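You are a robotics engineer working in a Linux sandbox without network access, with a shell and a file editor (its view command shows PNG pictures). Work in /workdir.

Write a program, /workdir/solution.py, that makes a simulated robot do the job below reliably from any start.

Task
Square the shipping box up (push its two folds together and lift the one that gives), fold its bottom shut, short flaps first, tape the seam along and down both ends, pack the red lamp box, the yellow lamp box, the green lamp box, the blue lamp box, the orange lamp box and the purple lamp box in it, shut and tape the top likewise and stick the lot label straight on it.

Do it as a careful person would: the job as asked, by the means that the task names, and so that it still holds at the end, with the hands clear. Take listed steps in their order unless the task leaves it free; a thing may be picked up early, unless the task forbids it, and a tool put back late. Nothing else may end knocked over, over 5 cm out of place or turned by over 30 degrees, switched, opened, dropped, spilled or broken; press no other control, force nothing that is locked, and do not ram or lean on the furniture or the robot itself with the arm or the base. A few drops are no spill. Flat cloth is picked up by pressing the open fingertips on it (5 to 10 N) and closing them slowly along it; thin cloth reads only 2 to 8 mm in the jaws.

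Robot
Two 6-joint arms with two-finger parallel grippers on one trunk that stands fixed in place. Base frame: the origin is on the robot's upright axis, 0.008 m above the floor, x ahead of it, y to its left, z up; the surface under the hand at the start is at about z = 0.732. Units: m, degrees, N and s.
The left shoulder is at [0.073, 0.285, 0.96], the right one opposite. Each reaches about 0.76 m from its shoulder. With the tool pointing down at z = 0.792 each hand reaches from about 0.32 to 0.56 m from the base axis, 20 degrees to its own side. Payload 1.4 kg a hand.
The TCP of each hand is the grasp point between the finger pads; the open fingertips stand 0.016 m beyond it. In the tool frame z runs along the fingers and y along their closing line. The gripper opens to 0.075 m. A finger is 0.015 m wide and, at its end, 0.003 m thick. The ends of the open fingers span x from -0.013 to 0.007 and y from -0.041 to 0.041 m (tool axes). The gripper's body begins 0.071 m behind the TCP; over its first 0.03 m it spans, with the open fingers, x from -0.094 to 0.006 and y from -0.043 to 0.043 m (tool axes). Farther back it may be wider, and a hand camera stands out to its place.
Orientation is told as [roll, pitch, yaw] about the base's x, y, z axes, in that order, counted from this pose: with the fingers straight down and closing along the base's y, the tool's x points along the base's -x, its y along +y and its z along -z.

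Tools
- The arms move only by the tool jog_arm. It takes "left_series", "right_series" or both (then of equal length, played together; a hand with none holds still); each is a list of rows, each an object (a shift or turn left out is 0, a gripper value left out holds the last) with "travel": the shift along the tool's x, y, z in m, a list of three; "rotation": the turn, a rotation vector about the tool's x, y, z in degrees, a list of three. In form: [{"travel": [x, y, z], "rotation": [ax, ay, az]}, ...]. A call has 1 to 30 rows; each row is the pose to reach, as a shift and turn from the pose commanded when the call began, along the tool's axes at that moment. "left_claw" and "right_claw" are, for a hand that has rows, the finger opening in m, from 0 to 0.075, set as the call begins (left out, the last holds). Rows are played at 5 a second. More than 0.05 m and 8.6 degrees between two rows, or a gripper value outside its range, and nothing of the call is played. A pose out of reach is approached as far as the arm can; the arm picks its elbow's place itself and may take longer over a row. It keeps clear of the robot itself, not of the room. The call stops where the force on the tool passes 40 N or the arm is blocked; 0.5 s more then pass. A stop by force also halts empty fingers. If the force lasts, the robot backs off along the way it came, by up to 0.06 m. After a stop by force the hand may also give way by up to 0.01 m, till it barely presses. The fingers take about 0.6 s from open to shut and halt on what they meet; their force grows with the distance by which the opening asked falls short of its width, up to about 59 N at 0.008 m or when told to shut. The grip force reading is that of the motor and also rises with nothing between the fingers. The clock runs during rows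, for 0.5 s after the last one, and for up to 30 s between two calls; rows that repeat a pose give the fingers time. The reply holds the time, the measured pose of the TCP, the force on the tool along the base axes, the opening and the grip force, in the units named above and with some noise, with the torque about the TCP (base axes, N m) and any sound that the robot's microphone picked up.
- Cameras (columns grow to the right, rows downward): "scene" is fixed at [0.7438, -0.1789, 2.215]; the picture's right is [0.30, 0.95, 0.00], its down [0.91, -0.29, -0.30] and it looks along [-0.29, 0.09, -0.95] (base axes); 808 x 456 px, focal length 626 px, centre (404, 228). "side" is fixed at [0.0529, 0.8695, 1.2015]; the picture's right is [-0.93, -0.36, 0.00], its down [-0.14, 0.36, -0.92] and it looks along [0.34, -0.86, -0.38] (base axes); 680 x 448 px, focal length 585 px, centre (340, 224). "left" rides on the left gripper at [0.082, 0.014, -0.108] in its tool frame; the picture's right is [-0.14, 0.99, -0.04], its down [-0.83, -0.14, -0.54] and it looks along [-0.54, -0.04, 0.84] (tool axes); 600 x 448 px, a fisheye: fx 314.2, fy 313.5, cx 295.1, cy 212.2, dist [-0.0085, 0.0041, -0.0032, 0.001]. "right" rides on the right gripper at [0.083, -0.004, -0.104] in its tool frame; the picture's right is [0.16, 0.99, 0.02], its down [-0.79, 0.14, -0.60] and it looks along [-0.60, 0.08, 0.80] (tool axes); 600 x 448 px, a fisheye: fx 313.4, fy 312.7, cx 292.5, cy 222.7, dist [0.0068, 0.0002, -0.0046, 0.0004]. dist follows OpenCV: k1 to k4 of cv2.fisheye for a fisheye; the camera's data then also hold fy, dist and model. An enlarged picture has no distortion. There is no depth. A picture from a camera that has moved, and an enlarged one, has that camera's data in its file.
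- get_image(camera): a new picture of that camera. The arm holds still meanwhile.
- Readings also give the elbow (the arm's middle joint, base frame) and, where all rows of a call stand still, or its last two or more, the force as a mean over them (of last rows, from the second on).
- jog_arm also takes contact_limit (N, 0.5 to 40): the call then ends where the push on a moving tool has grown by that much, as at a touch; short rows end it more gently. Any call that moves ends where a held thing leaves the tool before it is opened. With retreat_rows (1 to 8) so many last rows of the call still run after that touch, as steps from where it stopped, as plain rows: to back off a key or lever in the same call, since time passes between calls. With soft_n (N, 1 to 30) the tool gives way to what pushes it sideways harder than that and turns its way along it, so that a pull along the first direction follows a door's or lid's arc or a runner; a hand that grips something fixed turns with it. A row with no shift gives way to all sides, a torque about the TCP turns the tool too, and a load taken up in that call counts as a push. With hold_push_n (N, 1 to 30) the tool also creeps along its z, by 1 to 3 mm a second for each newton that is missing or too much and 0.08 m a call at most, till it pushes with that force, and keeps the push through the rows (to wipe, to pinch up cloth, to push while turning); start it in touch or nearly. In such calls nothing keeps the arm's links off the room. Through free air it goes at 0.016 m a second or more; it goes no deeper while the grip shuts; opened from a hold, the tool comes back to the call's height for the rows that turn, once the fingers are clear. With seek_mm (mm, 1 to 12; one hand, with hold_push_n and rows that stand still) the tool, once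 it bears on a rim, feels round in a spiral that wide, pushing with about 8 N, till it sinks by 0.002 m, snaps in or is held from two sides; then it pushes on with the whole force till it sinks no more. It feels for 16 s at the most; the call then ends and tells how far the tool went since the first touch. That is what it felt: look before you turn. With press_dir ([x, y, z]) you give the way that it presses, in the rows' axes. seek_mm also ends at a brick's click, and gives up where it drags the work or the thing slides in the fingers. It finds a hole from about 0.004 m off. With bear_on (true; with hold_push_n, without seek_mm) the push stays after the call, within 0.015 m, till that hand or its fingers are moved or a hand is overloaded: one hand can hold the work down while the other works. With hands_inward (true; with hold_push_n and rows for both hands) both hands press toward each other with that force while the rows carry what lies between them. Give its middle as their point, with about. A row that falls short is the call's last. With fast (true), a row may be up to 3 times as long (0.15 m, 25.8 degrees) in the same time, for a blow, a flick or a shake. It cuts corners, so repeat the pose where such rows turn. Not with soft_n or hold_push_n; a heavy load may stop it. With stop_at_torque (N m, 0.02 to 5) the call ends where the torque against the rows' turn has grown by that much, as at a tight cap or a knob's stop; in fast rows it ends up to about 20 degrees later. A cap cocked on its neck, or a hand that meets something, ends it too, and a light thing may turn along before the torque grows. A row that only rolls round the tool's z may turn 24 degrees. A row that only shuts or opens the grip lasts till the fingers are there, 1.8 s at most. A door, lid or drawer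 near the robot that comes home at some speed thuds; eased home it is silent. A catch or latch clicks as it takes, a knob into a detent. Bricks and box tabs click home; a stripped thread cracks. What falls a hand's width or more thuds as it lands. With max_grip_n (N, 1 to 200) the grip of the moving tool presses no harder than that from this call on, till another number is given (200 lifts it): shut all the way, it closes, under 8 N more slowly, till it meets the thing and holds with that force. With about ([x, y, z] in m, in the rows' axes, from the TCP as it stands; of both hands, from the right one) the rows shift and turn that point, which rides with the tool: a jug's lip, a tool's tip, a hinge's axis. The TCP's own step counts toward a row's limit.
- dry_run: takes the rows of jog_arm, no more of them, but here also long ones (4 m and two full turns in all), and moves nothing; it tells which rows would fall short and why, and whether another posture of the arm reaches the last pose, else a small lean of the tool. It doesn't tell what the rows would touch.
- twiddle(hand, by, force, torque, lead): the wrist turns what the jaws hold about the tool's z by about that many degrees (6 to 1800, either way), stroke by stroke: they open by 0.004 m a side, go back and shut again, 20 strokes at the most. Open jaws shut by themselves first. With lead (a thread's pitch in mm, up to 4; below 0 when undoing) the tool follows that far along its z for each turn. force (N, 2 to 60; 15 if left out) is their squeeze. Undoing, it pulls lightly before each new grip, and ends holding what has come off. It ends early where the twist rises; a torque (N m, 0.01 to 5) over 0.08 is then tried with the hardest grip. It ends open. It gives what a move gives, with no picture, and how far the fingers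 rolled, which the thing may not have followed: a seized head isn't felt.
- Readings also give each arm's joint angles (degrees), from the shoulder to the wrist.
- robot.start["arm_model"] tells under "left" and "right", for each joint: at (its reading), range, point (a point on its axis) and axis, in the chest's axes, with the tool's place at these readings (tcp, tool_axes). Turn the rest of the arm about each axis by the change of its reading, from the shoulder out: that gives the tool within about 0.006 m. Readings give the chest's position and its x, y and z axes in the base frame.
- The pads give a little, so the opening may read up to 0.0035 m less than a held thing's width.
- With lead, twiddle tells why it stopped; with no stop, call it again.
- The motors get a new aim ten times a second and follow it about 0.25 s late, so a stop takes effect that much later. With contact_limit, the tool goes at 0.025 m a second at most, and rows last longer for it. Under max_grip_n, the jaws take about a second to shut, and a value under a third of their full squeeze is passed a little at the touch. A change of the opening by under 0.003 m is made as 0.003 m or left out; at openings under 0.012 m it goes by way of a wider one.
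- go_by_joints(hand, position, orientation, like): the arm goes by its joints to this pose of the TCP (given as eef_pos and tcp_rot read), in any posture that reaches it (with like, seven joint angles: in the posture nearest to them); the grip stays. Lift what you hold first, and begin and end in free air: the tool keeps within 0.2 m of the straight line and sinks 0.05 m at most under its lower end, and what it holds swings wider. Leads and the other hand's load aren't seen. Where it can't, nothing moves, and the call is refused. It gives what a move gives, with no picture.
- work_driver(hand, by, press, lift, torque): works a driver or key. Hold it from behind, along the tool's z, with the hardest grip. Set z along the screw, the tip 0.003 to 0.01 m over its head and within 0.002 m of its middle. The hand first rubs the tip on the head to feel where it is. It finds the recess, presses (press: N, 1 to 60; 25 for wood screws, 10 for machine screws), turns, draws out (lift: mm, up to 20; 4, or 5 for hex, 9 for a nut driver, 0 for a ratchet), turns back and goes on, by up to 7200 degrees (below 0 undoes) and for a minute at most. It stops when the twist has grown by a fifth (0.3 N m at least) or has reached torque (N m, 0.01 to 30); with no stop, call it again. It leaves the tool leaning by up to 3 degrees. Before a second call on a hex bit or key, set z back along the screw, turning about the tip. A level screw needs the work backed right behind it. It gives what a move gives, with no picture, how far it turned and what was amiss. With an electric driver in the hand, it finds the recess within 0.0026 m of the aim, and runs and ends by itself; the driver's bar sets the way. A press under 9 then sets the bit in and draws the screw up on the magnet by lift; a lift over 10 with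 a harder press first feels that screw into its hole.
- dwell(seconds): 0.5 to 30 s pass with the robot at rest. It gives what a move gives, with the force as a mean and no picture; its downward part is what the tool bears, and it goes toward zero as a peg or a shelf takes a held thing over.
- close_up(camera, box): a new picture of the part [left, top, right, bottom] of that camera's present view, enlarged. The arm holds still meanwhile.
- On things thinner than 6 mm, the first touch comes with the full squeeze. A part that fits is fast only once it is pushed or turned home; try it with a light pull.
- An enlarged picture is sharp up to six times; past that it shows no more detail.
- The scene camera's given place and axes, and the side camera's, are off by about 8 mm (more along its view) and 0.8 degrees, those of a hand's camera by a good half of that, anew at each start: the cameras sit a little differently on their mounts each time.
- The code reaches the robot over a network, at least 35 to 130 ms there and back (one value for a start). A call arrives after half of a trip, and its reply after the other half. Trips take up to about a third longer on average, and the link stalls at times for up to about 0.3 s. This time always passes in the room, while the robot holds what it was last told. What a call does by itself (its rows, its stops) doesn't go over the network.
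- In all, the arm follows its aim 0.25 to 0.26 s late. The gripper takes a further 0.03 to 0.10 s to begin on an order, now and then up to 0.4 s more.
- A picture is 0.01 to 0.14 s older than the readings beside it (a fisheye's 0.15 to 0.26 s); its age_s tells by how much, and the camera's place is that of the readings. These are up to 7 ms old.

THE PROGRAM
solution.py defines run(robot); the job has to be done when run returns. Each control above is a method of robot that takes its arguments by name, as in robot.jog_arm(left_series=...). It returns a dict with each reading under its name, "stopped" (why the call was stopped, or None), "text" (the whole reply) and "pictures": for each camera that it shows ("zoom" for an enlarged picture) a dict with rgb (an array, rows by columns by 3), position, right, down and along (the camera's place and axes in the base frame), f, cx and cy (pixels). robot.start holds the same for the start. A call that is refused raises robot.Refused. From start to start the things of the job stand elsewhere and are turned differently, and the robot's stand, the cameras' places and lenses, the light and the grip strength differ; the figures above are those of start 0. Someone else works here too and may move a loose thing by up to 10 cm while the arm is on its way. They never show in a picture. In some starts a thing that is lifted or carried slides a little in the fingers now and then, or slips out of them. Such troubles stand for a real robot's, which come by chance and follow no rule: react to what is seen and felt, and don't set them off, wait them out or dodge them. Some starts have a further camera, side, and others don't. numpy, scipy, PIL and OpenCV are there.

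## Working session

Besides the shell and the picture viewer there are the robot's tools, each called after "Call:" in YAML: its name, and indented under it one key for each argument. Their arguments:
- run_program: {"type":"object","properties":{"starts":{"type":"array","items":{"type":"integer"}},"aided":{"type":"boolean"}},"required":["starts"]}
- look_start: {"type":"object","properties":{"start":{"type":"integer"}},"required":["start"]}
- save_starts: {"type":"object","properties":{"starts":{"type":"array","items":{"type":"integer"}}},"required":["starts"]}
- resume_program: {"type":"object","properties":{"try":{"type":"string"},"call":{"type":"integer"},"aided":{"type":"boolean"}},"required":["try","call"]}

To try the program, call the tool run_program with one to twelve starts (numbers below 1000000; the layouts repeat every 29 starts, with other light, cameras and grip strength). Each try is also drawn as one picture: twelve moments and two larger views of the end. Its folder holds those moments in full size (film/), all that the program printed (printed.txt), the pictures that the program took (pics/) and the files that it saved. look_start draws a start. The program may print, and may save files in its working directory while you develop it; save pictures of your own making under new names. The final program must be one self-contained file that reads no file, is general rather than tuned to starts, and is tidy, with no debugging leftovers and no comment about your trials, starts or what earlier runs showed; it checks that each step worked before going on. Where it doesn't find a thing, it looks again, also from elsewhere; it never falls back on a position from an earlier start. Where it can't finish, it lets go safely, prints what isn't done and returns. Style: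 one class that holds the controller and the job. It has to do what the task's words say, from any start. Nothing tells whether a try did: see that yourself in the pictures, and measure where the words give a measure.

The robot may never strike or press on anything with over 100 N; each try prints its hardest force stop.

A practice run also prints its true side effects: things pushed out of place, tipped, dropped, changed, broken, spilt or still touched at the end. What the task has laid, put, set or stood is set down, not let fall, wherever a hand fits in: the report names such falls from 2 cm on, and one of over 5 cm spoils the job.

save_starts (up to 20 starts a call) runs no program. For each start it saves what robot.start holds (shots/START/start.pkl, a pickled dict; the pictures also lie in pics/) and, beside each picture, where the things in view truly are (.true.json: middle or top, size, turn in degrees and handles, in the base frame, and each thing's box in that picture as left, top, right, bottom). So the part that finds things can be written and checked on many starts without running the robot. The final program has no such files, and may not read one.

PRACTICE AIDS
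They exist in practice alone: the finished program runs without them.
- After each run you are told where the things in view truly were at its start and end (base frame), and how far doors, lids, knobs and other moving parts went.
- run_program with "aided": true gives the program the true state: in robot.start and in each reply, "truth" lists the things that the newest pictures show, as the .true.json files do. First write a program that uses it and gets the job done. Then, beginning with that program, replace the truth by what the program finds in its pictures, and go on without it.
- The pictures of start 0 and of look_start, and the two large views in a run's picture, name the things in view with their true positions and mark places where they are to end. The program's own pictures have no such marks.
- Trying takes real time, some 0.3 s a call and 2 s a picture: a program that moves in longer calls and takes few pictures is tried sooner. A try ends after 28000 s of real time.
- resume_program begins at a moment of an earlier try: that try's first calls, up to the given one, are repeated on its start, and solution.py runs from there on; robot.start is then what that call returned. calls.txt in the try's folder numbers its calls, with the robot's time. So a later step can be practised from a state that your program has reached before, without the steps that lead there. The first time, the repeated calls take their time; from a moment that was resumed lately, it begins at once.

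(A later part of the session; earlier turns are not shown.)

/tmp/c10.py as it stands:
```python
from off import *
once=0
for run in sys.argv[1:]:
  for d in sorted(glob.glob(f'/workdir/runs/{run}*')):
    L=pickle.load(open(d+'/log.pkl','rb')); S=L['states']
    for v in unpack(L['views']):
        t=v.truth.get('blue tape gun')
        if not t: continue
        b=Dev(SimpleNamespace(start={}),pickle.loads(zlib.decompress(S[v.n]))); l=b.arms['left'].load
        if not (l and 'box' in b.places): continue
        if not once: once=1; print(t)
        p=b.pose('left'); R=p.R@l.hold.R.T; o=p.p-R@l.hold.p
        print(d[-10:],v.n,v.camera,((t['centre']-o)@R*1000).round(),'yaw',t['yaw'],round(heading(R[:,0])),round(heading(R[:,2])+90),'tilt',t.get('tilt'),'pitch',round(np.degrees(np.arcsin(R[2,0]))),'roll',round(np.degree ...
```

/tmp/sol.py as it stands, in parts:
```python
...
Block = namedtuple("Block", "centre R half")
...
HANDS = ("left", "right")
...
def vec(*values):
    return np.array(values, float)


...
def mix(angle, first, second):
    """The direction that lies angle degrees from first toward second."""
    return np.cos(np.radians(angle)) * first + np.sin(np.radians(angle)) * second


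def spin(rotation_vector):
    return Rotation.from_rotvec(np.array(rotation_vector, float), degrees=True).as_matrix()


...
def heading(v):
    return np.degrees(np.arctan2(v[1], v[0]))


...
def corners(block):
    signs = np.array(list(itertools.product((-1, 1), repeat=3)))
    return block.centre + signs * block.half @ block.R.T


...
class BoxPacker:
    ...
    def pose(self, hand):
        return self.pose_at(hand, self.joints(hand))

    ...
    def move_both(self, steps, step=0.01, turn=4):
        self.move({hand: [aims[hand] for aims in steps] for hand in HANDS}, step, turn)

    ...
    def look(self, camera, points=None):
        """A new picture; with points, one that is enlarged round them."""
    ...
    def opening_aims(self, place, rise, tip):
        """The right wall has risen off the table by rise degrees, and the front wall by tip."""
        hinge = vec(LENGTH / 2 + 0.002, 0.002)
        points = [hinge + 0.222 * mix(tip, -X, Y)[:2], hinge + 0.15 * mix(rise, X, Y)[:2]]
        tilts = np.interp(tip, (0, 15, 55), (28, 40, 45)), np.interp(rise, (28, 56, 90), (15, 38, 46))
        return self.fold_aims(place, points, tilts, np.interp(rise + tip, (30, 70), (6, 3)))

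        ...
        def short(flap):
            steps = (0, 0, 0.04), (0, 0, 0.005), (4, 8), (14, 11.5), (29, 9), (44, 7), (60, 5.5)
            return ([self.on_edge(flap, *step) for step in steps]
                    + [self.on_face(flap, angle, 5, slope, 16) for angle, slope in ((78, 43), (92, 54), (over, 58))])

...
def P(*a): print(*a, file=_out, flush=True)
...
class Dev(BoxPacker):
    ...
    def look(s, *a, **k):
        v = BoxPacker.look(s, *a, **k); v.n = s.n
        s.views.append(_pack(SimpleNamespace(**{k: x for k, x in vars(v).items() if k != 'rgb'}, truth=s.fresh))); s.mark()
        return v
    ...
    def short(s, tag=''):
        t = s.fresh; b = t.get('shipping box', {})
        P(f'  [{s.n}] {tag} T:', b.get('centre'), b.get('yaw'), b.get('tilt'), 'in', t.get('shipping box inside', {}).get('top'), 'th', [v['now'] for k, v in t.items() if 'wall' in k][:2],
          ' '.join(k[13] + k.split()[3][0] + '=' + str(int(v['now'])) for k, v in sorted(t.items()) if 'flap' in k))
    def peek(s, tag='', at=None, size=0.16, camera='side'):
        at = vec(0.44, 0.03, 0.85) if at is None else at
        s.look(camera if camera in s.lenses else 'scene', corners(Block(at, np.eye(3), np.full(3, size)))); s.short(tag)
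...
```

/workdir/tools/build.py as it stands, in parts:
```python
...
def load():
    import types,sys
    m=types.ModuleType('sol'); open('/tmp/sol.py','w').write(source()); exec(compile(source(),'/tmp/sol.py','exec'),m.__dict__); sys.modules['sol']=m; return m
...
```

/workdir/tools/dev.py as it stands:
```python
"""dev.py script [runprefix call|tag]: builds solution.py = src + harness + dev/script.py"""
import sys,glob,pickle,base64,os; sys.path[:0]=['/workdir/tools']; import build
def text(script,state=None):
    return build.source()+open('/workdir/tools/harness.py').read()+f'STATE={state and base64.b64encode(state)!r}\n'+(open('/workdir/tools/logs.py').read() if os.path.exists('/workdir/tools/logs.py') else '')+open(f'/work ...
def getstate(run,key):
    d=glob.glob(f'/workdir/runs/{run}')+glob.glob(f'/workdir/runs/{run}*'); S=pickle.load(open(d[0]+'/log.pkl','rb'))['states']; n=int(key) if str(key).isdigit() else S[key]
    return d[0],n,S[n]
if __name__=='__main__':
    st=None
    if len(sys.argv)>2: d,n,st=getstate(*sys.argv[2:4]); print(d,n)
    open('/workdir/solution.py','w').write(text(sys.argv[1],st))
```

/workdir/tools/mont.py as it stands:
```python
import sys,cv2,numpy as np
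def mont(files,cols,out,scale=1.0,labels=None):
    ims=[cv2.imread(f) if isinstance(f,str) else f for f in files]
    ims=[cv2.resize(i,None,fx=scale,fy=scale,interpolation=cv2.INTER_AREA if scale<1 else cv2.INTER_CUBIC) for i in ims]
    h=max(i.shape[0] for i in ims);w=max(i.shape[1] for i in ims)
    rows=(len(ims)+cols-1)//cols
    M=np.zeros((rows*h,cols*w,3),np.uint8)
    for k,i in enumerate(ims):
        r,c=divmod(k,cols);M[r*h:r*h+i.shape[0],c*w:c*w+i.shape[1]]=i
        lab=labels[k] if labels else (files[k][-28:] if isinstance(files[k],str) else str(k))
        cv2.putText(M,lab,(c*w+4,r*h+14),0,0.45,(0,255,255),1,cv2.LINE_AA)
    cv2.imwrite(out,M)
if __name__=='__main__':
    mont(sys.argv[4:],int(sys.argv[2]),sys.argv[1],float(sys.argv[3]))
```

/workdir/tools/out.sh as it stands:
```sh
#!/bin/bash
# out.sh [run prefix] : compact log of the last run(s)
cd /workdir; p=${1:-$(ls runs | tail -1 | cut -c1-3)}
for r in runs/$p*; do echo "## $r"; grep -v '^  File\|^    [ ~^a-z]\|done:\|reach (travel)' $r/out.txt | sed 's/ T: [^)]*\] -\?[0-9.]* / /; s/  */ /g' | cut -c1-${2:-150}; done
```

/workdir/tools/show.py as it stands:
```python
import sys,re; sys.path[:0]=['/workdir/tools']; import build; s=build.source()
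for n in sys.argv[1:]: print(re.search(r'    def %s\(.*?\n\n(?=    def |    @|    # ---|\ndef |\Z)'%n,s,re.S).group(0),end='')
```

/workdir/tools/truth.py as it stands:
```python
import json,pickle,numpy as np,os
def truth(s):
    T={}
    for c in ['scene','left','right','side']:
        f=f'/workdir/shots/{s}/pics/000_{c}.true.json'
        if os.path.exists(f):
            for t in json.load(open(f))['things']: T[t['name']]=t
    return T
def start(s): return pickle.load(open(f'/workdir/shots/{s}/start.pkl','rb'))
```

```bash
cd /workdir && ./py /tmp/c10.py 112_start2 112_start9 112_start0 112_start17 2>&1 | grep -v Depr | cut -c1-170; bash tools/out.sh 112_start14 150 | sed -n '/s15/,/s16/p' | grep -v "^ *box" | head -12
```

```text
  b=Dev(SimpleNamespace(start={}),pickle.loads(zlib.decompress(S[v.n]))); l=b.arms['left'].load
{'name': 'blue tape gun', 'centre': [0.436, 0.477, 0.808], 'size': [0.307, 0.125, 0.058], 'yaw': 126.0, 'tilt': 1, 'foot_top_z': [0.777, 0.839], 'handles': [[0.505, 0.411
112_start2 172 left [21. 16. -3.] yaw 126.0 125 13 tilt 1 pitch 1 roll 89 box [-68.7  87.1]
112_start2 176 left [30. 17. -2.] yaw -64.0 -69 -69 tilt 92 pitch -68 roll 0 box [-68.7  87.1]
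112_start2 177 scene [28. 17.  1.] yaw -64.0 -59 -67 tilt 92 pitch -67 roll -4 box [-68.7  87.1]
112_start2 196 scene [25. 19. -0.] yaw -73.0 -69 -69 tilt 89 pitch -48 roll 0 box [-68.7  87.1]
112_start2 200 left [26. 20.  0.] yaw -73.0 -69 -69 tilt 89 pitch -48 roll 0 box [-68.9  86.8]
112_start2 201 scene [26. 20. -0.] yaw -73.0 -71 -70 tilt 89 pitch -48 roll 1 box [-68.9  86.8]
112_start2 218 left [31. 19.  1.] yaw -72.0 -69 -69 tilt 89 pitch -48 roll 0 box [-68.9  86.8]
112_start2 219 scene [27. 19. -1.] yaw -72.0 -69 -69 tilt 89 pitch -48 roll 0 box [-68.9  86.8]
112_start2 242 left [23. 15. -5.] yaw 125.0 125 -40 tilt 1 pitch 0 roll 89 box [-68.9  86.8]
112_start2 440 left [17. 17. -2.] yaw 125.0 125 9 tilt 0 pitch 1 roll 89 box [-64.8  91.3]
112_start2 443 left [17. 16. -2.] yaw 116.0 116 36 tilt 0 pitch 0 roll 90 box [-64.8  91.3]
112_start2 457 left [23. 15. -5.] yaw 115.0 116 13 tilt 6 pitch 1 roll 89 box [-64.4  91. ]
112_start2 461 left [30. 14. -1.] yaw -80.0 -63 -64 tilt 85 pitch -67 roll -1 box [-64.4  91. ]
112_start2 462 scene [29. 14. -0.] yaw -80.0 -60 -64 tilt 85 pitch -67 roll -2 box [-64.4  91. ]
112_start2 478 scene [28. 16. -1.] yaw -83.0 -64 -64 tilt 84 pitch -67 roll 0 box [-64.4  91. ]
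112_start2 480 left [29. 16. -1.] yaw -83.0 -64 -64 tilt 84 pitch -67 roll 0 box [-64.7  91.4]
112_start2 481 scene [28. 16. -1.] yaw -83.0 -64 -64 tilt 84 pitch -67 roll 0 box [-64.7  91.4]
112_start2 497 scene [28. 16. -0.] yaw -82.0 -63 -65 tilt 84 pitch -67 roll 0 box [-64.7  91.4]
112_start2 499 left [28. 16. -0.] yaw -82.0 -63 -65 tilt 84 pitch -67 roll 0 box [-65.1  91.9]
112_start2 500 scene [28. 16. -0.] yaw -82.0 -63 -65 tilt 84 pitch -67 roll 0 box [-65.1  91.9]
112_start2 516 scene [29. 16. -2.] yaw -83.0 -64 -65 tilt 84 pitch -68 roll 0 box [-65.   91.7]
112_start9 172 left [21. 17. -3.] yaw 111.0 110 15 tilt 1 pitch 1 roll 89 box [-67.2  87.4]
112_start9 176 left [25. 18.  2.] yaw -66.0 -66 -67 tilt 91 pitch -67 roll 0 box [-67.2  87.4]
112_start9 177 scene [24. 18.  3.] yaw -66.0 -62 -66 tilt 91 pitch -67 roll -2 box [-67.2  87.4]
112_start9 196 scene [22. 21.  1.] yaw -70.0 -68 -68 tilt 89 pitch -49 roll 1 box [-67.2  87.4]
112_start9 201 left [22. 21.  2.] yaw -70.0 -68 -68 tilt 89 pitch -49 roll 1 box [-67.4  87.4]
112_start9 202 scene [22. 21.  2.] yaw -70.0 -70 -68 tilt 89 pitch -49 roll 1 box [-67.4  87.4]
112_start9 228 left [22. 16. -2.] yaw 111.0 110 -47 tilt 2 pitch 0 roll 89 box [-67.4  87.4]
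112_start9 399 left [26. 17. -7.] yaw 110.0 110 9 tilt 4 pitch 1 roll 89 box [-66.4  91.8]
112_start9 403 left [31. 17. -3.] yaw -77.0 -66 -66 tilt 87 pitch -68 roll 0 box [-66.4  91.8]
112_start9 404 scene [31. 17. -3.] yaw -77.0 -65 -66 tilt 87 pitch -68 roll -1 box [-66.4  91.8]
112_start9 423 scene [29. 21. -3.] yaw -73.0 -67 -66 tilt 87 pitch -48 roll 0 box [-66.4  91.8]
112_start9 427 left [29. 21. -3.] yaw -73.0 -67 -66 tilt 87 pitch -48 roll 0 box [-66.4  91.7]
112_start9 428 scene [29. 21. -4.] yaw -73.0 -68 -67 tilt 87 pitch -48 roll 1 box [-66.4  91.7]
112_start9 445 left [29. 21. -4.] yaw -73.0 -67 -66 tilt 86 pitch -48 roll 1 box [-66.4  91.7]
112_start9 446 scene [30. 21. -4.] yaw -73.0 -68 -67 tilt 86 pitch -48 roll 1 box [-66.4  91.7]
112_start9 463 left [29. 21. -3.] yaw -73.0 -67 -67 tilt 87 pitch -49 roll 1 box [-66.4  91.7]
112_start9 464 scene [30. 21. -4.] yaw -73.0 -67 -67 tilt 87 pitch -49 roll 1 box [-66.4  91.7]
112_start0 175 left [28. 16. -3.] yaw -43.0 -43 207 tilt 1 pitch 0 roll 90 box [-72.4  86.4]
112_start0 179 left [31. 18.  1.] yaw -68.0 -72 -73 tilt 92 pitch -67 roll 0 box [-72.4  86.4]
112_start0 180 scene [31. 18.  2.] yaw -68.0 -69 -72 tilt 92 pitch -67 roll -1 box [-72.4  86.4]
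112_start0 199 scene [28. 20.  1.] yaw -73.0 -73 -72 tilt 90 pitch -48 roll 0 box [-72.4  86.4]
112_start0 204 left [28. 20.  2.] yaw -73.0 -73 -72 tilt 90 pitch -48 roll 0 box [-73.2  87.3]
112_start0 205 scene [28. 20.  1.] yaw -73.0 -74 -73 tilt 90 pitch -48 roll 1 box [-73.2  87.3]
112_start0 233 left [28. 16. -4.] yaw -43.0 -43 202 tilt 1 pitch 1 roll 89 box [-73.2  87.3]
112_start0 403 left [ 33.  16. -12.] yaw -45.0 -45 200 tilt 3 pitch 1 roll 89 box [-71.9  91.5]
112_start0 407 left [ 36.  17. -10.] yaw -73.0 -71 -72 tilt 90 pitch -67 roll 0 box [-71.9  91.5]
112_start0 408 scene [36. 17. -9.] yaw -73.0 -70 -72 tilt 90 pitch -67 roll -1 box [-71.9  91.5]
112_start0 427 scene [ 34.  20. -10.] yaw -75.0 -72 -72 tilt 89 pitch -48 roll 0 box [-71.9  91.5]
112_start0 431 left [34. 20. -9.] yaw -75.0 -72 -72 tilt 89 pitch -48 roll 0 box [-71.9  91.4]
112_start0 432 scene [ 34.  20. -10.] yaw -75.0 -73 -73 tilt 89 pitch -48 roll 0 box [-71.9  91.4]
112_start0 460 left [ 33.  16. -13.] yaw -45.0 -45 212 tilt 2 pitch 0 roll 89 box [-71.9  91.4]
112_start0 482 left [33. 19. -8.] yaw -51.0 -51 211 tilt 1 pitch 1 roll 89 box [-68.2  90.8]
112_start0 485 left [23. 14. -3.] yaw 50.0 50 -88 tilt 1 pitch 1 roll 89 box [-68.2  90.8]
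12_start17 175 left [25. 16. -4.] yaw -24.0 -25 234 tilt 1 pitch 1 roll 89 box [-70.3  87.8]
12_start17 179 left [25. 19. -4.] yaw -67.0 -70 -70 tilt 92 pitch -67 roll 0 box [-70.3  87.8]
12_start17 180 scene [25. 19. -4.] yaw -67.0 -69 -70 tilt 92 pitch -67 roll -1 box [-70.3  87.8]
12_start17 199 scene [22. 22. -3.] yaw -71.0 -72 -71 tilt 90 pitch -49 roll 1 box [-70.3  87.8]
12_start17 204 left [22. 23. -3.] yaw -71.0 -72 -71 tilt 90 pitch -49 roll 1 box [-70.6  87.9]
12_start17 205 scene [23. 23. -3.] yaw -71.0 -72 -71 tilt 90 pitch -49 roll 1 box [-70.6  87.9]
12_start17 228 left [24. 16. -9.] yaw -24.0 -25 239 tilt 5 pitch 1 roll 89 box [-70.6  87.9]
== [414] t=841.7 s15
 taping ease 0.45105654842506954 -0.8910065241883678
 seat [ 0.0004 0.0003 -0. 0.0654 -0.8775 -0.2011] 0.75
 roll [-2.1 -1.5 0.1] 0.55
[432] reach -13.3 left [ 48. 63. 14. 66. 142. 61.]
 press [-15. 4. 1.] [ 4. -5. -9.] 17
 -44 -46 -52 -46 -33R -23 -12R -4 10R 6RRRRR box [ 0.468 0.048 -65.566 91.445 90. 89.797 89.599 90. ] 1.07
 seat [-0.0002 -0. -0.0001 0.1329 -0.6634 0.0413] 0.83
 roll [ 1.7 1.9 -1.4] 0.95
 press [2. 2. 5.] [-1. -5. -3.] 28
 -22 -20 -15R -24R -34 -44R -52[467] !! heard: snap, rip
 -61SR[473] !! heard: snap
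```

```bash
cd /workdir
cat > /tmp/c19.py <<'E'
from off import *
d=glob.glob('/workdir/runs/112_start7')[0]; L=pickle.load(open(d+'/log.pkl','rb')); S=L['states']
for n in sorted(k for k in S if isinstance(k,int) and k>=353):
    b=Dev(SimpleNamespace(start={}),pickle.loads(zlib.decompress(S[n]))); g=b.arms['right'].goal
    print(n,b.places['purple'],g.p,g.R[:,2],round(heading(g.R[:,0])))
E
./py /tmp/c19.py 2>&1 | grep -v "Depr\|b=Dev"; for n in 13 16; do bash tools/out.sh 112_start$n | sed -n '/s2/,$p' | head -24; done; cat tools/sq.py
```

```text
353 [ 0.5847 -0.3236 73.8697  0.0463  0.085   0.    ] [0.4035 0.0383 0.9811] [ 0.1995  0.1039 -0.9744] -62
354 [ 0.5847 -0.3236 73.8697  0.0463  0.085   0.    ] [0.4035 0.0383 0.9811] [ 0.1995  0.1039 -0.9744] -62
355 [ 0.5845 -0.3238 72.0412  0.0469  0.085   0.    ] [ 0.587  -0.3162  0.8809] [ 0.1542  0.4756 -0.866 ] -108
357 [ 0.5845 -0.3238 72.0412  0.0469  0.085   0.    ] [ 0.587  -0.3162  0.8809] [ 0.1542  0.4756 -0.866 ] -108
358 [ 0.5949 -0.3151 72.848   0.0478  0.085   0.    ] [ 0.6025 -0.3174  0.8809] [ 0.4778 -0.1475 -0.866 ] 163
360 [ 0.5949 -0.3151 72.848   0.0478  0.085   0.    ] [ 0.6025 -0.3174  0.8809] [ 0.4778 -0.1475 -0.866 ] 163
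361 [ 0.5859 -0.3235 71.7963  0.0476  0.085   0.    ] [ 0.5898 -0.3248  0.8822] [ 0.2459 -0.0809 -0.9659] 162
363 [ 0.5859 -0.3235 71.7963  0.0476  0.085   0.    ] [ 0.5898 -0.3248  0.8822] [ 0.2459 -0.0809 -0.9659] 162
364 [ 0.5953 -0.3212 72.5193  0.048   0.085   0.    ] [ 0.6029 -0.3236  0.8809] [ 0.4769 -0.1502 -0.866 ] 163
366 [ 0.5953 -0.3212 72.5193  0.048   0.085   0.    ] [ 0.6029 -0.3236  0.8809] [ 0.4769 -0.1502 -0.866 ] 163
367 [ 0.5862 -0.3243 72.112   0.0476  0.085   0.    ] [ 0.5902 -0.3256  0.8822] [ 0.2463 -0.0795 -0.9659] 162
369 [ 0.596  -0.3212 72.5953  0.0482  0.085   0.    ] [ 0.5902 -0.3256  0.8822] [ 0.2463 -0.0795 -0.9659] 162
== [90] t=164.4 s2
fold 0.0022
fold 0.0005
fold 0.0027
fold -0.0012
8 0.0091
[ 0.4802 0.176 -67.6746] None
 [131] squared 0 in [0.431, 0.143, 0.81] th [] 
 AGAIN: the carton doesn't open
fold -0.0017
fold -0.0029
fold 0.0025
fold 0.0007
8 0.0322
[ 0.4723 0.1765 -67.1185] None
 [159] squared 0 in [0.418, 0.171, 0.81] th [] lb=0
 AGAIN: the carton doesn't open
fold -0.0
8 0.0269
[ 0.471 0.1764 -65.8821] None
 [181] squared 0 in [0.417, 0.172, 0.81] th [] lb=0
 AGAIN: the carton doesn't open
ABORT Traceback (most recent call last):
RuntimeError: the carton doesn't open
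== [91] t=174.2 s2
fold -0.018
[108] reach -15.0 left [-14. 84. 13. 80. 54. -39.]
[ 0.5334 0.2196 -109.603 ] None
 [110] squared 0 in [0.477, 0.213, 0.825] th [] 
 AGAIN: the carton doesn't open
fold 0.0006
23 0.0228
[ 0.4551 0.2223 -66.7779] None
 [142] squared 0 in [0.412, 0.196, 0.825] th [17.9] lb=0
 AGAIN: the carton doesn't open
fold -0.0019
fold -0.004
fold -0.0024
fold 0.0005
8 0.0381
[ 0.4542 0.2099 -68.2084] None
 [174] squared 0 in [0.403, 0.201, 0.825] th [18.8] fb=1 lb=0
 AGAIN: the carton doesn't open
ABORT Traceback (most recent call last):
RuntimeError: the carton doesn't open


== [175] t=373.7 end
from off import *
for run in sys.argv[1:]:
  for d in sorted(glob.glob(f'/workdir/runs/{run}*')):
    L=pickle.load(open(d+'/log.pkl','rb')); S=L['states']; out=[]; err=None
    for n in sorted(k for k in S if isinstance(k,int) and S.get('s2',0)<k<=S.get('s3',S.get('s2',0)+999)):
        b=Dev(SimpleNamespace(start={}),pickle.loads(zlib.decompress(S[n]))); pl=b.places['carton']
        if len(pl)>3: break
        T=[(b.pose(h).p-vec(*pl[:2],b.table))@spin(pl[2]*Z)-f[0]*X for h,f in zip(HANDS,FOLDS)]
        for v in unpack(L['views']):
            i=v.truth.get('shipping box inside')
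            if v.n==n and i and abs(T[0][2]-.1)<.02 and abs(T[1][2]-.1)<.02: err=((vec(*i['top'])+.049*mix(pl[2]+90,X,Y)-vec(*pl[:2],b.table+.079))@spin(pl[2]*Z)*1000).round(); out=[]
        if T[0][2]<.04: out.append('%d:L%d,%d R%d,%d'%(n,*np.round(T[0][::2]*1000),*np.round(T[1][::2]*1000)))
    print(d[-10:],pl.round(3),err,*out)
```

```bash
cd /workdir && sed -i 's/.round(); out=\[\]/.round(); out+=["\\n ",pl.round(3),err]/' tools/sq.py; ./py tools/sq.py 112_start13 112_start16 112_start0 112_start17 2>&1 | grep -v "Depr\|b=Dev"
```

```text
12_start13 [  0.48    0.176 -67.675  90.   ] [ 1. -1.  2.] 
  [  0.493   0.16  -84.348] [ 1. -1.  2.] 
  [  0.493   0.16  -84.391] [ 1. -2.  2.] 95:L-10,6 R10,5 96:L-9,0 R6,3 97:L-16,2 R-35,3 
  [  0.472   0.17  -63.499] [-4.  9.  2.] 
  [  0.48    0.176 -67.675] [ 1. -1.  2.] 
  [  0.48    0.176 -67.675] [ 1. -1.  2.] 106:L-12,5 R11,8 107:L-12,0 R11,8 108:L-10,1 R10,1 109:L-3,2 R-10,4 110:L-3,1 R-10,6 111:L-3,1 R-10,6 112:L-3,2 R-16,64 113:L-2,2 R-18,67 114:L-1,2 R-20,67 115:L0,3 R-21,68 116:L1,3 R-22,66 117:L2,3 R-23,65 118:L2,4 R-24,62 119:L-2,2 R-9,14 120:L-4,1 R7,2 121:L-2,2 R-8,6 122:L-2,2 R-8,10 123:L-1,1 R-10,11 124:L-1,2 R-22,63 127:L13,11 R-162,147
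12_start16 [  0.455   0.222 -66.778  90.   ] [ 1. -2.  1.] 
  [  0.458   0.166 -70.445] [ 1. -0.  1.] 
  [  0.458   0.166 -70.482] [ 1. -1.  1.] 96:L-11,4 R11,6 97:L-11,-1 R0,6 98:L-20,-1 R-101,3 
  [   0.527    0.222 -109.411] [2. 6. 1.] 
  [   0.533    0.22  -109.603] [ 1. -1.  1.] 104:L-12,5 R9,6 105:L-12,-1 R10,6 106:L-9,-1 R10,1 107:L24,-1 R-33,26 108:L-23,25 R-1,27 
  [   0.525    0.198 -109.037] [ 1. -1.  1.] 
  [   0.525    0.198 -109.047] [ 1. -1.  1.] 116:L-10,5 R9,6 117:L-10,-2 R0,5 118:L41,0 R-61,5 
  [  0.45    0.221 -65.223] [1. 3. 1.] 
  [  0.455   0.222 -66.778] [ 1. -2.  1.] 124:L-12,5 R10,7 125:L-13,-1 R10,7 126:L-12,-1 R10,2 127:L-7,-1 R-12,9 128:L-6,-1 R-13,8 129:L-6,-1 R-19,70 130:L-5,0 R-21,72 131:L-4,0 R-22,70 132:L-3,0 R-23,68 133:L-2,0 R-25,69 134:L2,2 R-33,75 138:L14,12 R-162,141
112_start0 [  0.428   0.084 -79.534  90.   ] [ 1.  4. -1.] 
  [  0.371   0.024 -94.461] [-1.  4. -1.] 
  [  0.371   0.024 -94.218] [-1.  5. -1.] 95:L-10,5 R11,6 96:L-8,4 R1,3 97:L-50,4 R-61,4 
  [  0.439   0.091 -81.636] [ 8. -7. -1.] 
  [  0.428   0.084 -79.462] [ 0.  4. -1.] 
  [  0.428   0.084 -79.534] [ 1.  4. -1.] 106:L-11,6 R10,6 107:L-13,3 R11,6 108:L-12,3 R11,1 109:L-4,4 R-8,9 110:L-3,4 R-9,9 111:L-3,4 R-15,69 112:L-2,4 R-17,72 113:L-2,5 R-18,73 114:L1,5 R-27,76 117:L7,11 R-157,155
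12_start17 [  0.465   0.155 -77.253  90.   ] [-0. -2.  2.] 
  [  0.507   0.151 -86.631] [-1. -2.  2.] 
  [  0.507   0.151 -86.677] [-1. -3.  2.] 95:L-9,7 R10,6 96:L-8,-1 R-1,5 97:L-5,1 R-15,4 
  [  0.454   0.153 -74.531] [-2.  9.  2.] 
  [  0.465   0.155 -77.263] [ 0. -2.  2.] 
  [  0.465   0.155 -77.253] [-0. -2.  2.] 106:L-10,6 R10,4 107:L-13,0 R10,4 108:L-11,0 R9,0 109:L-2,0 R-8,9 110:L-2,1 R-7,8 111:L-1,1 R-9,9 112:L-1,1 R-16,74 113:L0,1 R-17,72 114:L1,1 R-27,72 117:L8,10 R-159,154
```

```bash
cd /workdir && ls runs/112_start13/pics runs/112_start16/pics | grep "000_.*png"; cat > dev/d44.py <<'E'
def main(s):
    place=s.places['carton']
    def log(tag):
        T=[((s.pose(h).p-s.arms[h].goal.p)@spin(place[2]*Z)*1000).round() for h in HANDS]
        s.peek(tag,vec(*place[:2],s.table+.06)+.075*mix(place[2],X,Y),.15); P(*T,[(s.pose(h).R[:,2]@spin(place[2]*Z)).round(2) for h in HANDS])
    log('cracked')
    for a in ((30, 0), (31,8),(32, 15),(37,21), (42, 27), (56, 34)):
        s.move_both([s.opening_aims(place,*a)]); log(str(a))
E
./py tools/dev.py d44 112_start16 134
```

```text
000_left.png
000_right.png
000_scene.png
000_side.png
000_left.png
000_right.png
000_scene.png
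000_side.png
/workdir/runs/112_start16 134
```

Call:
resume_program:
  try: "112_start16"
  call: 134
  aided: true

```text
start 16: the program ran to its end; ended at 288 s after 13 calls; force stops 0; side effects: none; picture: runs/113_start16/film.png
truly, at the start (base frame, m): shipping box middle [0.458, 0.165, 0.748], turned -70.0 degrees; red lamp box middle [0.509, -0.27, 0.789], turned 140.0 degrees; shipping box inside top [0.412, 0.148, 0.825], turned -70.0 degrees; yellow lamp box middle [0.393, -0.291, 0.789], turned 3.0 degrees; green lamp box middle [0.585, -0.236, 0.789], turned -48.0 degrees; blue lamp box middle [0.571, -0.153, 0.789], turned 124.0 degrees; orange lamp box middle [0.437, -0.18, 0.789], turned 125.0 degrees; purple lamp box middle [0.373, -0.131, 0.789], turned -71.0 degrees; lot label middle [0.361, 0.6, 0.821], turned -93.0 degrees; shipping box left bottom flap middle [0.362, 0.167, 0.754], turned to 0.0 degrees (shut 90.0, open 0.0); shipping box front bottom flap middle [0.37, 0.133, 0.748], turned to 0.0 degrees (shut 90.0, open 0.0); shipping box left wall middle [0.446, 0.198, 0.754], turned to 2.0 degrees (shut 90.0, open 0.0); shipping box back bottom flap middle [0.421, -0.008, 0.757], turned to 0.0 degrees (shut 90.0, open 0.0); shipping box right bottom flap middle [0.437, -0.04, 0.751], turned to -0.0 degrees (shut 90.0, open 0.0); shipping box back wall middle [0.509, 0.024, 0.757], turned to 178.0 degrees (shut 90.0, open 0.0); shipping box left top flap middle [0.531, 0.229, 0.754], turned to 0.0 degrees (shut 90.0, open 0.0)
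truly, at the end (base frame, m): shipping box middle [0.456, 0.218, 0.748], turned -65.0 degrees; red lamp box middle [0.509, -0.27, 0.789], turned 140.0 degrees; shipping box inside top [0.41, 0.197, 0.825], turned -65.0 degrees; yellow lamp box middle [0.393, -0.291, 0.789], turned 3.0 degrees; green lamp box middle [0.585, -0.236, 0.789], turned -48.0 degrees; blue lamp box middle [0.571, -0.153, 0.789], turned 124.0 degrees; orange lamp box middle [0.437, -0.18, 0.789], turned 125.0 degrees; purple lamp box middle [0.373, -0.131, 0.789], turned -71.0 degrees; lot label middle [0.361, 0.6, 0.821], turned -93.0 degrees; shipping box back wall middle [0.515, 0.088, 0.799], turned to 161.8 degrees (shut 90.0, open 0.0); shipping box right wall middle [0.531, 0.052, 0.772], turned to 18.2 degrees (shut 90.0, open 0.0); shipping box left wall middle [0.439, 0.253, 0.775], turned to 18.2 degrees (shut 90.0, open 0.0); shipping box back bottom flap middle [0.429, 0.049, 0.799], turned to 0.0 degrees (shut 90.0, open 0.0); shipping box right bottom flap middle [0.449, 0.015, 0.771], turned to 0.0 degrees (shut 90.0, open 0.0); shipping box back top flap middle [0.6, 0.127, 0.799], turned to 0.0 degrees (shut 90.0, open 0.0); shipping box left bottom flap middle [0.357, 0.216, 0.775], turned to 0.2 degrees (shut 90.0, open 0.0)
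truly, parts that move: shipping box left bottom flap turns from 90 (shut) to 0 (open) degrees: 0 at the start, 0 to 0.2 on the way, 0.2 at the end; shipping box front bottom flap turns from 90 (shut) to 0 (open) degrees: 0 at the start, 0 to 0 on the way, 0 at the end; shipping box left wall turns from 90 (shut) to 0 (open) degrees: 2 at the start, 2 to 53 on the way, 18.2 at the end; shipping box back bottom flap turns from 90 (shut) to 0 (open) degrees: 0 at the start, 0 to 0 on the way, 0 at the end; shipping box right bottom flap turns from 90 (shut) to 0 (open) degrees: -0 at the start, -0 to -0 on the way, 0 at the end; shipping box back wall turns from 90 (shut) to 0 (open) degrees: 178 at the start, 127 to 178 on the way, 161.8 at the end; shipping box left top flap turns from 90 (shut) to 0 (open) degrees: 0 at the start, 0 to 0.2 on the way, 0.2 at the end; shipping box front top flap turns from 90 (shut) to 0 (open) degrees: 0 at the start, 0 to 0 on the way, 0 at the end
```

```bash
cd /workdir; bash tools/out.sh; ./py tools/mont.py view/a.png 4 0.5 $(ls runs/113*/pics/*zoom.png)
```

```text
## runs/113_start16
 [135] cracked 0 in [0.407, 0.205, 0.825] th [28.8, 151.2] bb=0 lb=0 lt=0 rb=0 rt=0
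[ 2. -3. 2.] [-20. -9. -2.] [array([ 0.48, 0.11, -0.87]), array([-0.32, 0.32, -0.89])]
 [137] (30, 0) 0 in [0.409, 0.204, 0.825] th [28.9, 151.1] bb=0 lb=0 lt=0 rb=0 rt=0
[-3. -0. -2.] [-4. -5. -1.] [array([ 0.47, 0.12, -0.88]), array([-0.3 , 0.34, -0.89])]
 [139] (31, 8) 6 in [0.412, 0.192, 0.839] th [34.9, 145.1] bb=0 lb=0 lt=0 rb=0 rt=0
[-1. -5. -4.] [-1. -0. 0.] [array([ 0.56, 0.11, -0.82]), array([-0.3 , 0.35, -0.89])]
 [141] (32, 15) 15 in [0.418, 0.18, 0.85] th [41.6, 41.6] lb=0 lt=0 rb=0 rt=0
[-1. -4. -3.] [ 2. -1. -7.] [array([ 0.64, 0.09, -0.76]), array([-0.31, 0.45, -0.84])]
 [143] (37, 21) 20 in [0.421, 0.174, 0.857] th [53.0, 53.0] lb=0 lt=0 rb=0 rt=0
[-4. -2. -6.] [ 1. -1. -3.] [array([ 0.64, 0.1 , -0.76]), array([-0.37, 0.44, -0.82])]
 [145] (42, 27) 0 in [0.41, 0.197, 0.825] th [161.8, 18.2] bb=0 bt=0 lb=0 lt=0 rb=0
[ 5. -4. -3.] [-18. -3. 4.] [array([ 0.67, 0.09, -0.73]), array([-0.48, 0.42, -0.77])]
 [147] (56, 34) 0 in [0.41, 0.197, 0.825] th [161.8, 18.2] bb=0 bt=0 lb=0 lt=0 rb=0
[ 8. -3. 1.] [-19. -6. 7.] [array([ 0.7 , 0.09, -0.71]), array([-0.65, 0.36, -0.66])]

== [147] t=287.4 end
```

View /workdir/view/a.png

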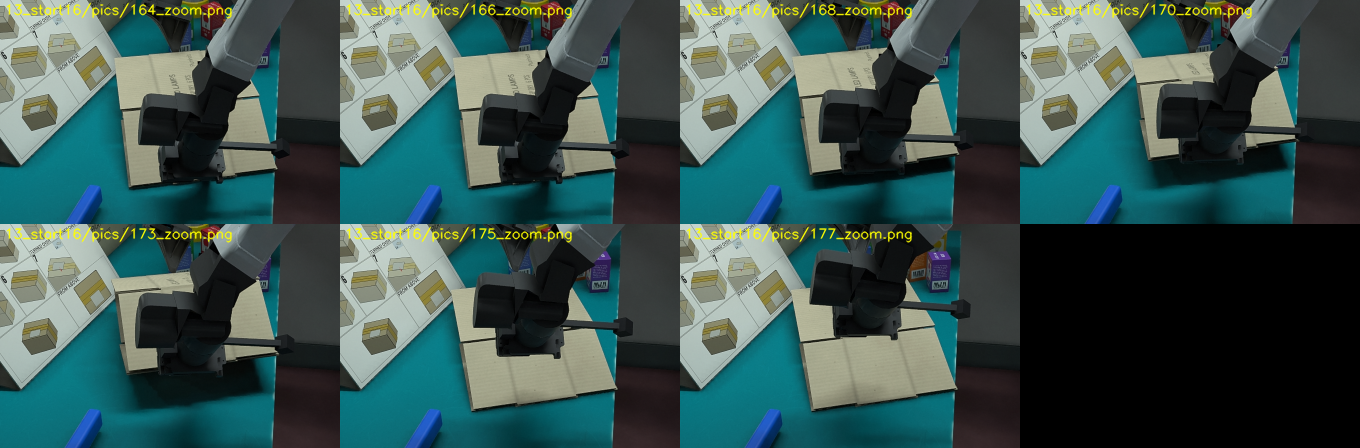

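```bash
cd /workdir && cat > dev/d44.py <<'E'
def main(s):
    place=s.places['carton']
    def log(tag):
        T=[((s.pose(h).p-s.arms[h].goal.p)@spin(place[2]*Z)*1000).round() for h in HANDS]
        for h in HANDS: s.look(h,corners(Block(s.pose(h).p,np.eye(3),np.full(3,.016))))
        s.short(tag); P(*T)
    for a in ((30, 0), (32, 15),(37,21), (38.5,23),(40,25), (42, 27)):
        s.move_both([s.opening_aims(place,*a)]); log(str(a))
E
./py tools/dev.py d44 112_start16 134; ./py tools/show.py look
```

```text
/workdir/runs/112_start16 134
    def look(self, camera, points=None):
        """A new picture; with points, one that is enlarged round them."""
        if camera in HANDS:
            self.call("dwell", seconds=0.5)
        if points is None:
            return self.view_of(camera, self.call("get_image", camera=camera)["pictures"][camera])
        whole = self.view_of(camera, self.lenses[camera])
        size = vec(*whole.rgb.shape[1::-1])
        pixels = self.project(whole, np.asarray(points))
        half = size / 2 * np.clip((np.ptp(pixels, axis=0) / size).max(), 1 / 5, 0.9)
        middle = np.clip((pixels.min(0) + pixels.max(0)) / 2, half, size - half)
        box = [int(edge) for edge in (*(middle - half), *(middle + half))]
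        return self.view_of(camera, self.call("close_up", camera=camera, box=box)["pictures"]["zoom"])
```

Call:
resume_program:
  try: "112_start16"
  call: 134
  aided: true

```text
start 16: the program ran to its end; ended at 301 s after 30 calls; force stops 0; side effects: none; picture: runs/114_start16/film.png
truly, at the start (base frame, m): shipping box middle [0.458, 0.165, 0.748], turned -70.0 degrees; red lamp box middle [0.509, -0.27, 0.789], turned 140.0 degrees; shipping box inside top [0.412, 0.148, 0.825], turned -70.0 degrees; yellow lamp box middle [0.393, -0.291, 0.789], turned 3.0 degrees; green lamp box middle [0.585, -0.236, 0.789], turned -48.0 degrees; blue lamp box middle [0.571, -0.153, 0.789], turned 124.0 degrees; orange lamp box middle [0.437, -0.18, 0.789], turned 125.0 degrees; purple lamp box middle [0.373, -0.131, 0.789], turned -71.0 degrees; lot label middle [0.361, 0.6, 0.821], turned -93.0 degrees; shipping box left bottom flap middle [0.362, 0.167, 0.754], turned to 0.0 degrees (shut 90.0, open 0.0); shipping box front bottom flap middle [0.37, 0.133, 0.748], turned to 0.0 degrees (shut 90.0, open 0.0); shipping box left wall middle [0.446, 0.198, 0.754], turned to 2.0 degrees (shut 90.0, open 0.0); shipping box back bottom flap middle [0.421, -0.008, 0.757], turned to 0.0 degrees (shut 90.0, open 0.0); shipping box right bottom flap middle [0.437, -0.04, 0.751], turned to -0.0 degrees (shut 90.0, open 0.0); shipping box back wall middle [0.509, 0.024, 0.757], turned to 178.0 degrees (shut 90.0, open 0.0); shipping box left top flap middle [0.531, 0.229, 0.754], turned to 0.0 degrees (shut 90.0, open 0.0)
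truly, at the end (base frame, m): shipping box middle [0.453, 0.216, 0.748], turned -65.0 degrees; red lamp box middle [0.509, -0.27, 0.789], turned 140.0 degrees; shipping box inside top [0.409, 0.195, 0.825], turned -65.0 degrees; yellow lamp box middle [0.393, -0.291, 0.789], turned 3.0 degrees; green lamp box middle [0.585, -0.236, 0.789], turned -48.0 degrees; blue lamp box middle [0.571, -0.153, 0.789], turned 124.0 degrees; orange lamp box middle [0.437, -0.18, 0.789], turned 125.0 degrees; purple lamp box middle [0.373, -0.131, 0.789], turned -71.0 degrees; lot label middle [0.361, 0.6, 0.821], turned -93.0 degrees; shipping box back wall middle [0.514, 0.088, 0.8], turned to 161.3 degrees (shut 90.0, open 0.0); shipping box right wall middle [0.53, 0.052, 0.772], turned to 18.7 degrees (shut 90.0, open 0.0); shipping box left wall middle [0.437, 0.252, 0.776], turned to 18.7 degrees (shut 90.0, open 0.0); shipping box back bottom flap middle [0.428, 0.048, 0.8], turned to 0.0 degrees (shut 90.0, open 0.0); shipping box right bottom flap middle [0.449, 0.014, 0.772], turned to 0.0 degrees (shut 90.0, open 0.0); shipping box left top flap middle [0.518, 0.29, 0.776], turned to 0.1 degrees (shut 90.0, open 0.0); shipping box left bottom flap middle [0.355, 0.214, 0.776], turned to 0.1 degrees (shut 90.0, open 0.0)
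truly, parts that move: shipping box left bottom flap turns from 90 (shut) to 0 (open) degrees: 0 at the start, 0 to 0.1 on the way, 0.1 at the end; shipping box front bottom flap turns from 90 (shut) to 0 (open) degrees: 0 at the start, 0 to 0 on the way, 0 at the end; shipping box left wall turns from 90 (shut) to 0 (open) degrees: 2 at the start, 2 to 52.3 on the way, 18.7 at the end; shipping box back bottom flap turns from 90 (shut) to 0 (open) degrees: 0 at the start, 0 to 0 on the way, 0 at the end; shipping box right bottom flap turns from 90 (shut) to 0 (open) degrees: -0 at the start, -0 to -0 on the way, 0 at the end; shipping box back wall turns from 90 (shut) to 0 (open) degrees: 178 at the start, 127.7 to 178 on the way, 161.3 at the end; shipping box left top flap turns from 90 (shut) to 0 (open) degrees: 0 at the start, 0 to 0.1 on the way, 0.1 at the end; shipping box right wall turns from 90 (shut) to 0 (open) degrees: 28.8 at the start, 18.7 to 52.3 on the way, 18.7 at the end
```

```bash
cd /workdir && bash tools/out.sh | cut -c1-80; F=($(ls runs/114*/pics/*.png | grep -v 000_)); ./py tools/mont.py view/a.png 6 0.42 ${F[0]} ${F[2]} ${F[4]} ${F[6]} ${F[8]} ${F[10]} ${F[1]} ${F[3]} ${F[5]} ${F[7]} ${F[9]} ${F[11]}
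```

```text
## runs/114_start16
 [139] (30, 0) 0 in [0.409, 0.205, 0.825] th [27.1, 27.1] bb=0 lb=0 lt=0 rb=0
[-3. -1. -2.] [-4. -3. -3.]
 [144] (32, 15) 14 in [0.416, 0.18, 0.849] th [39.9, 39.9] bb=0 lb=0 lt=0 rb=0
[-1. -4. -5.] [ 4. -3. -8.]
 [149] (37, 21) 20 in [0.42, 0.174, 0.857] th [52.3, 52.3] bb=0 lb=0 lt=0 rb=0
[-5. -3. -6.] [ 1. -2. -5.]
 [154] (38.5, 23) 0 in [0.409, 0.195, 0.825] th [18.7, 161.3] bb=0 lb=0 lt=0 rb=
[ 1. -5. -3.] [-9. -1. 2.]
 [159] (40, 25) 0 in [0.409, 0.195, 0.825] th [161.3, 18.7] bb=0 lb=0 lt=0 rb=0
[ 8. -4. 1.] [-22. -5. 3.]
 [164] (42, 27) 0 in [0.409, 0.195, 0.825] th [161.3, 18.7] bb=0 lb=0 lt=0 rb=0
[ 9. -3. 1.] [-22. -5. 3.]

== [164] t=300.6 end
```

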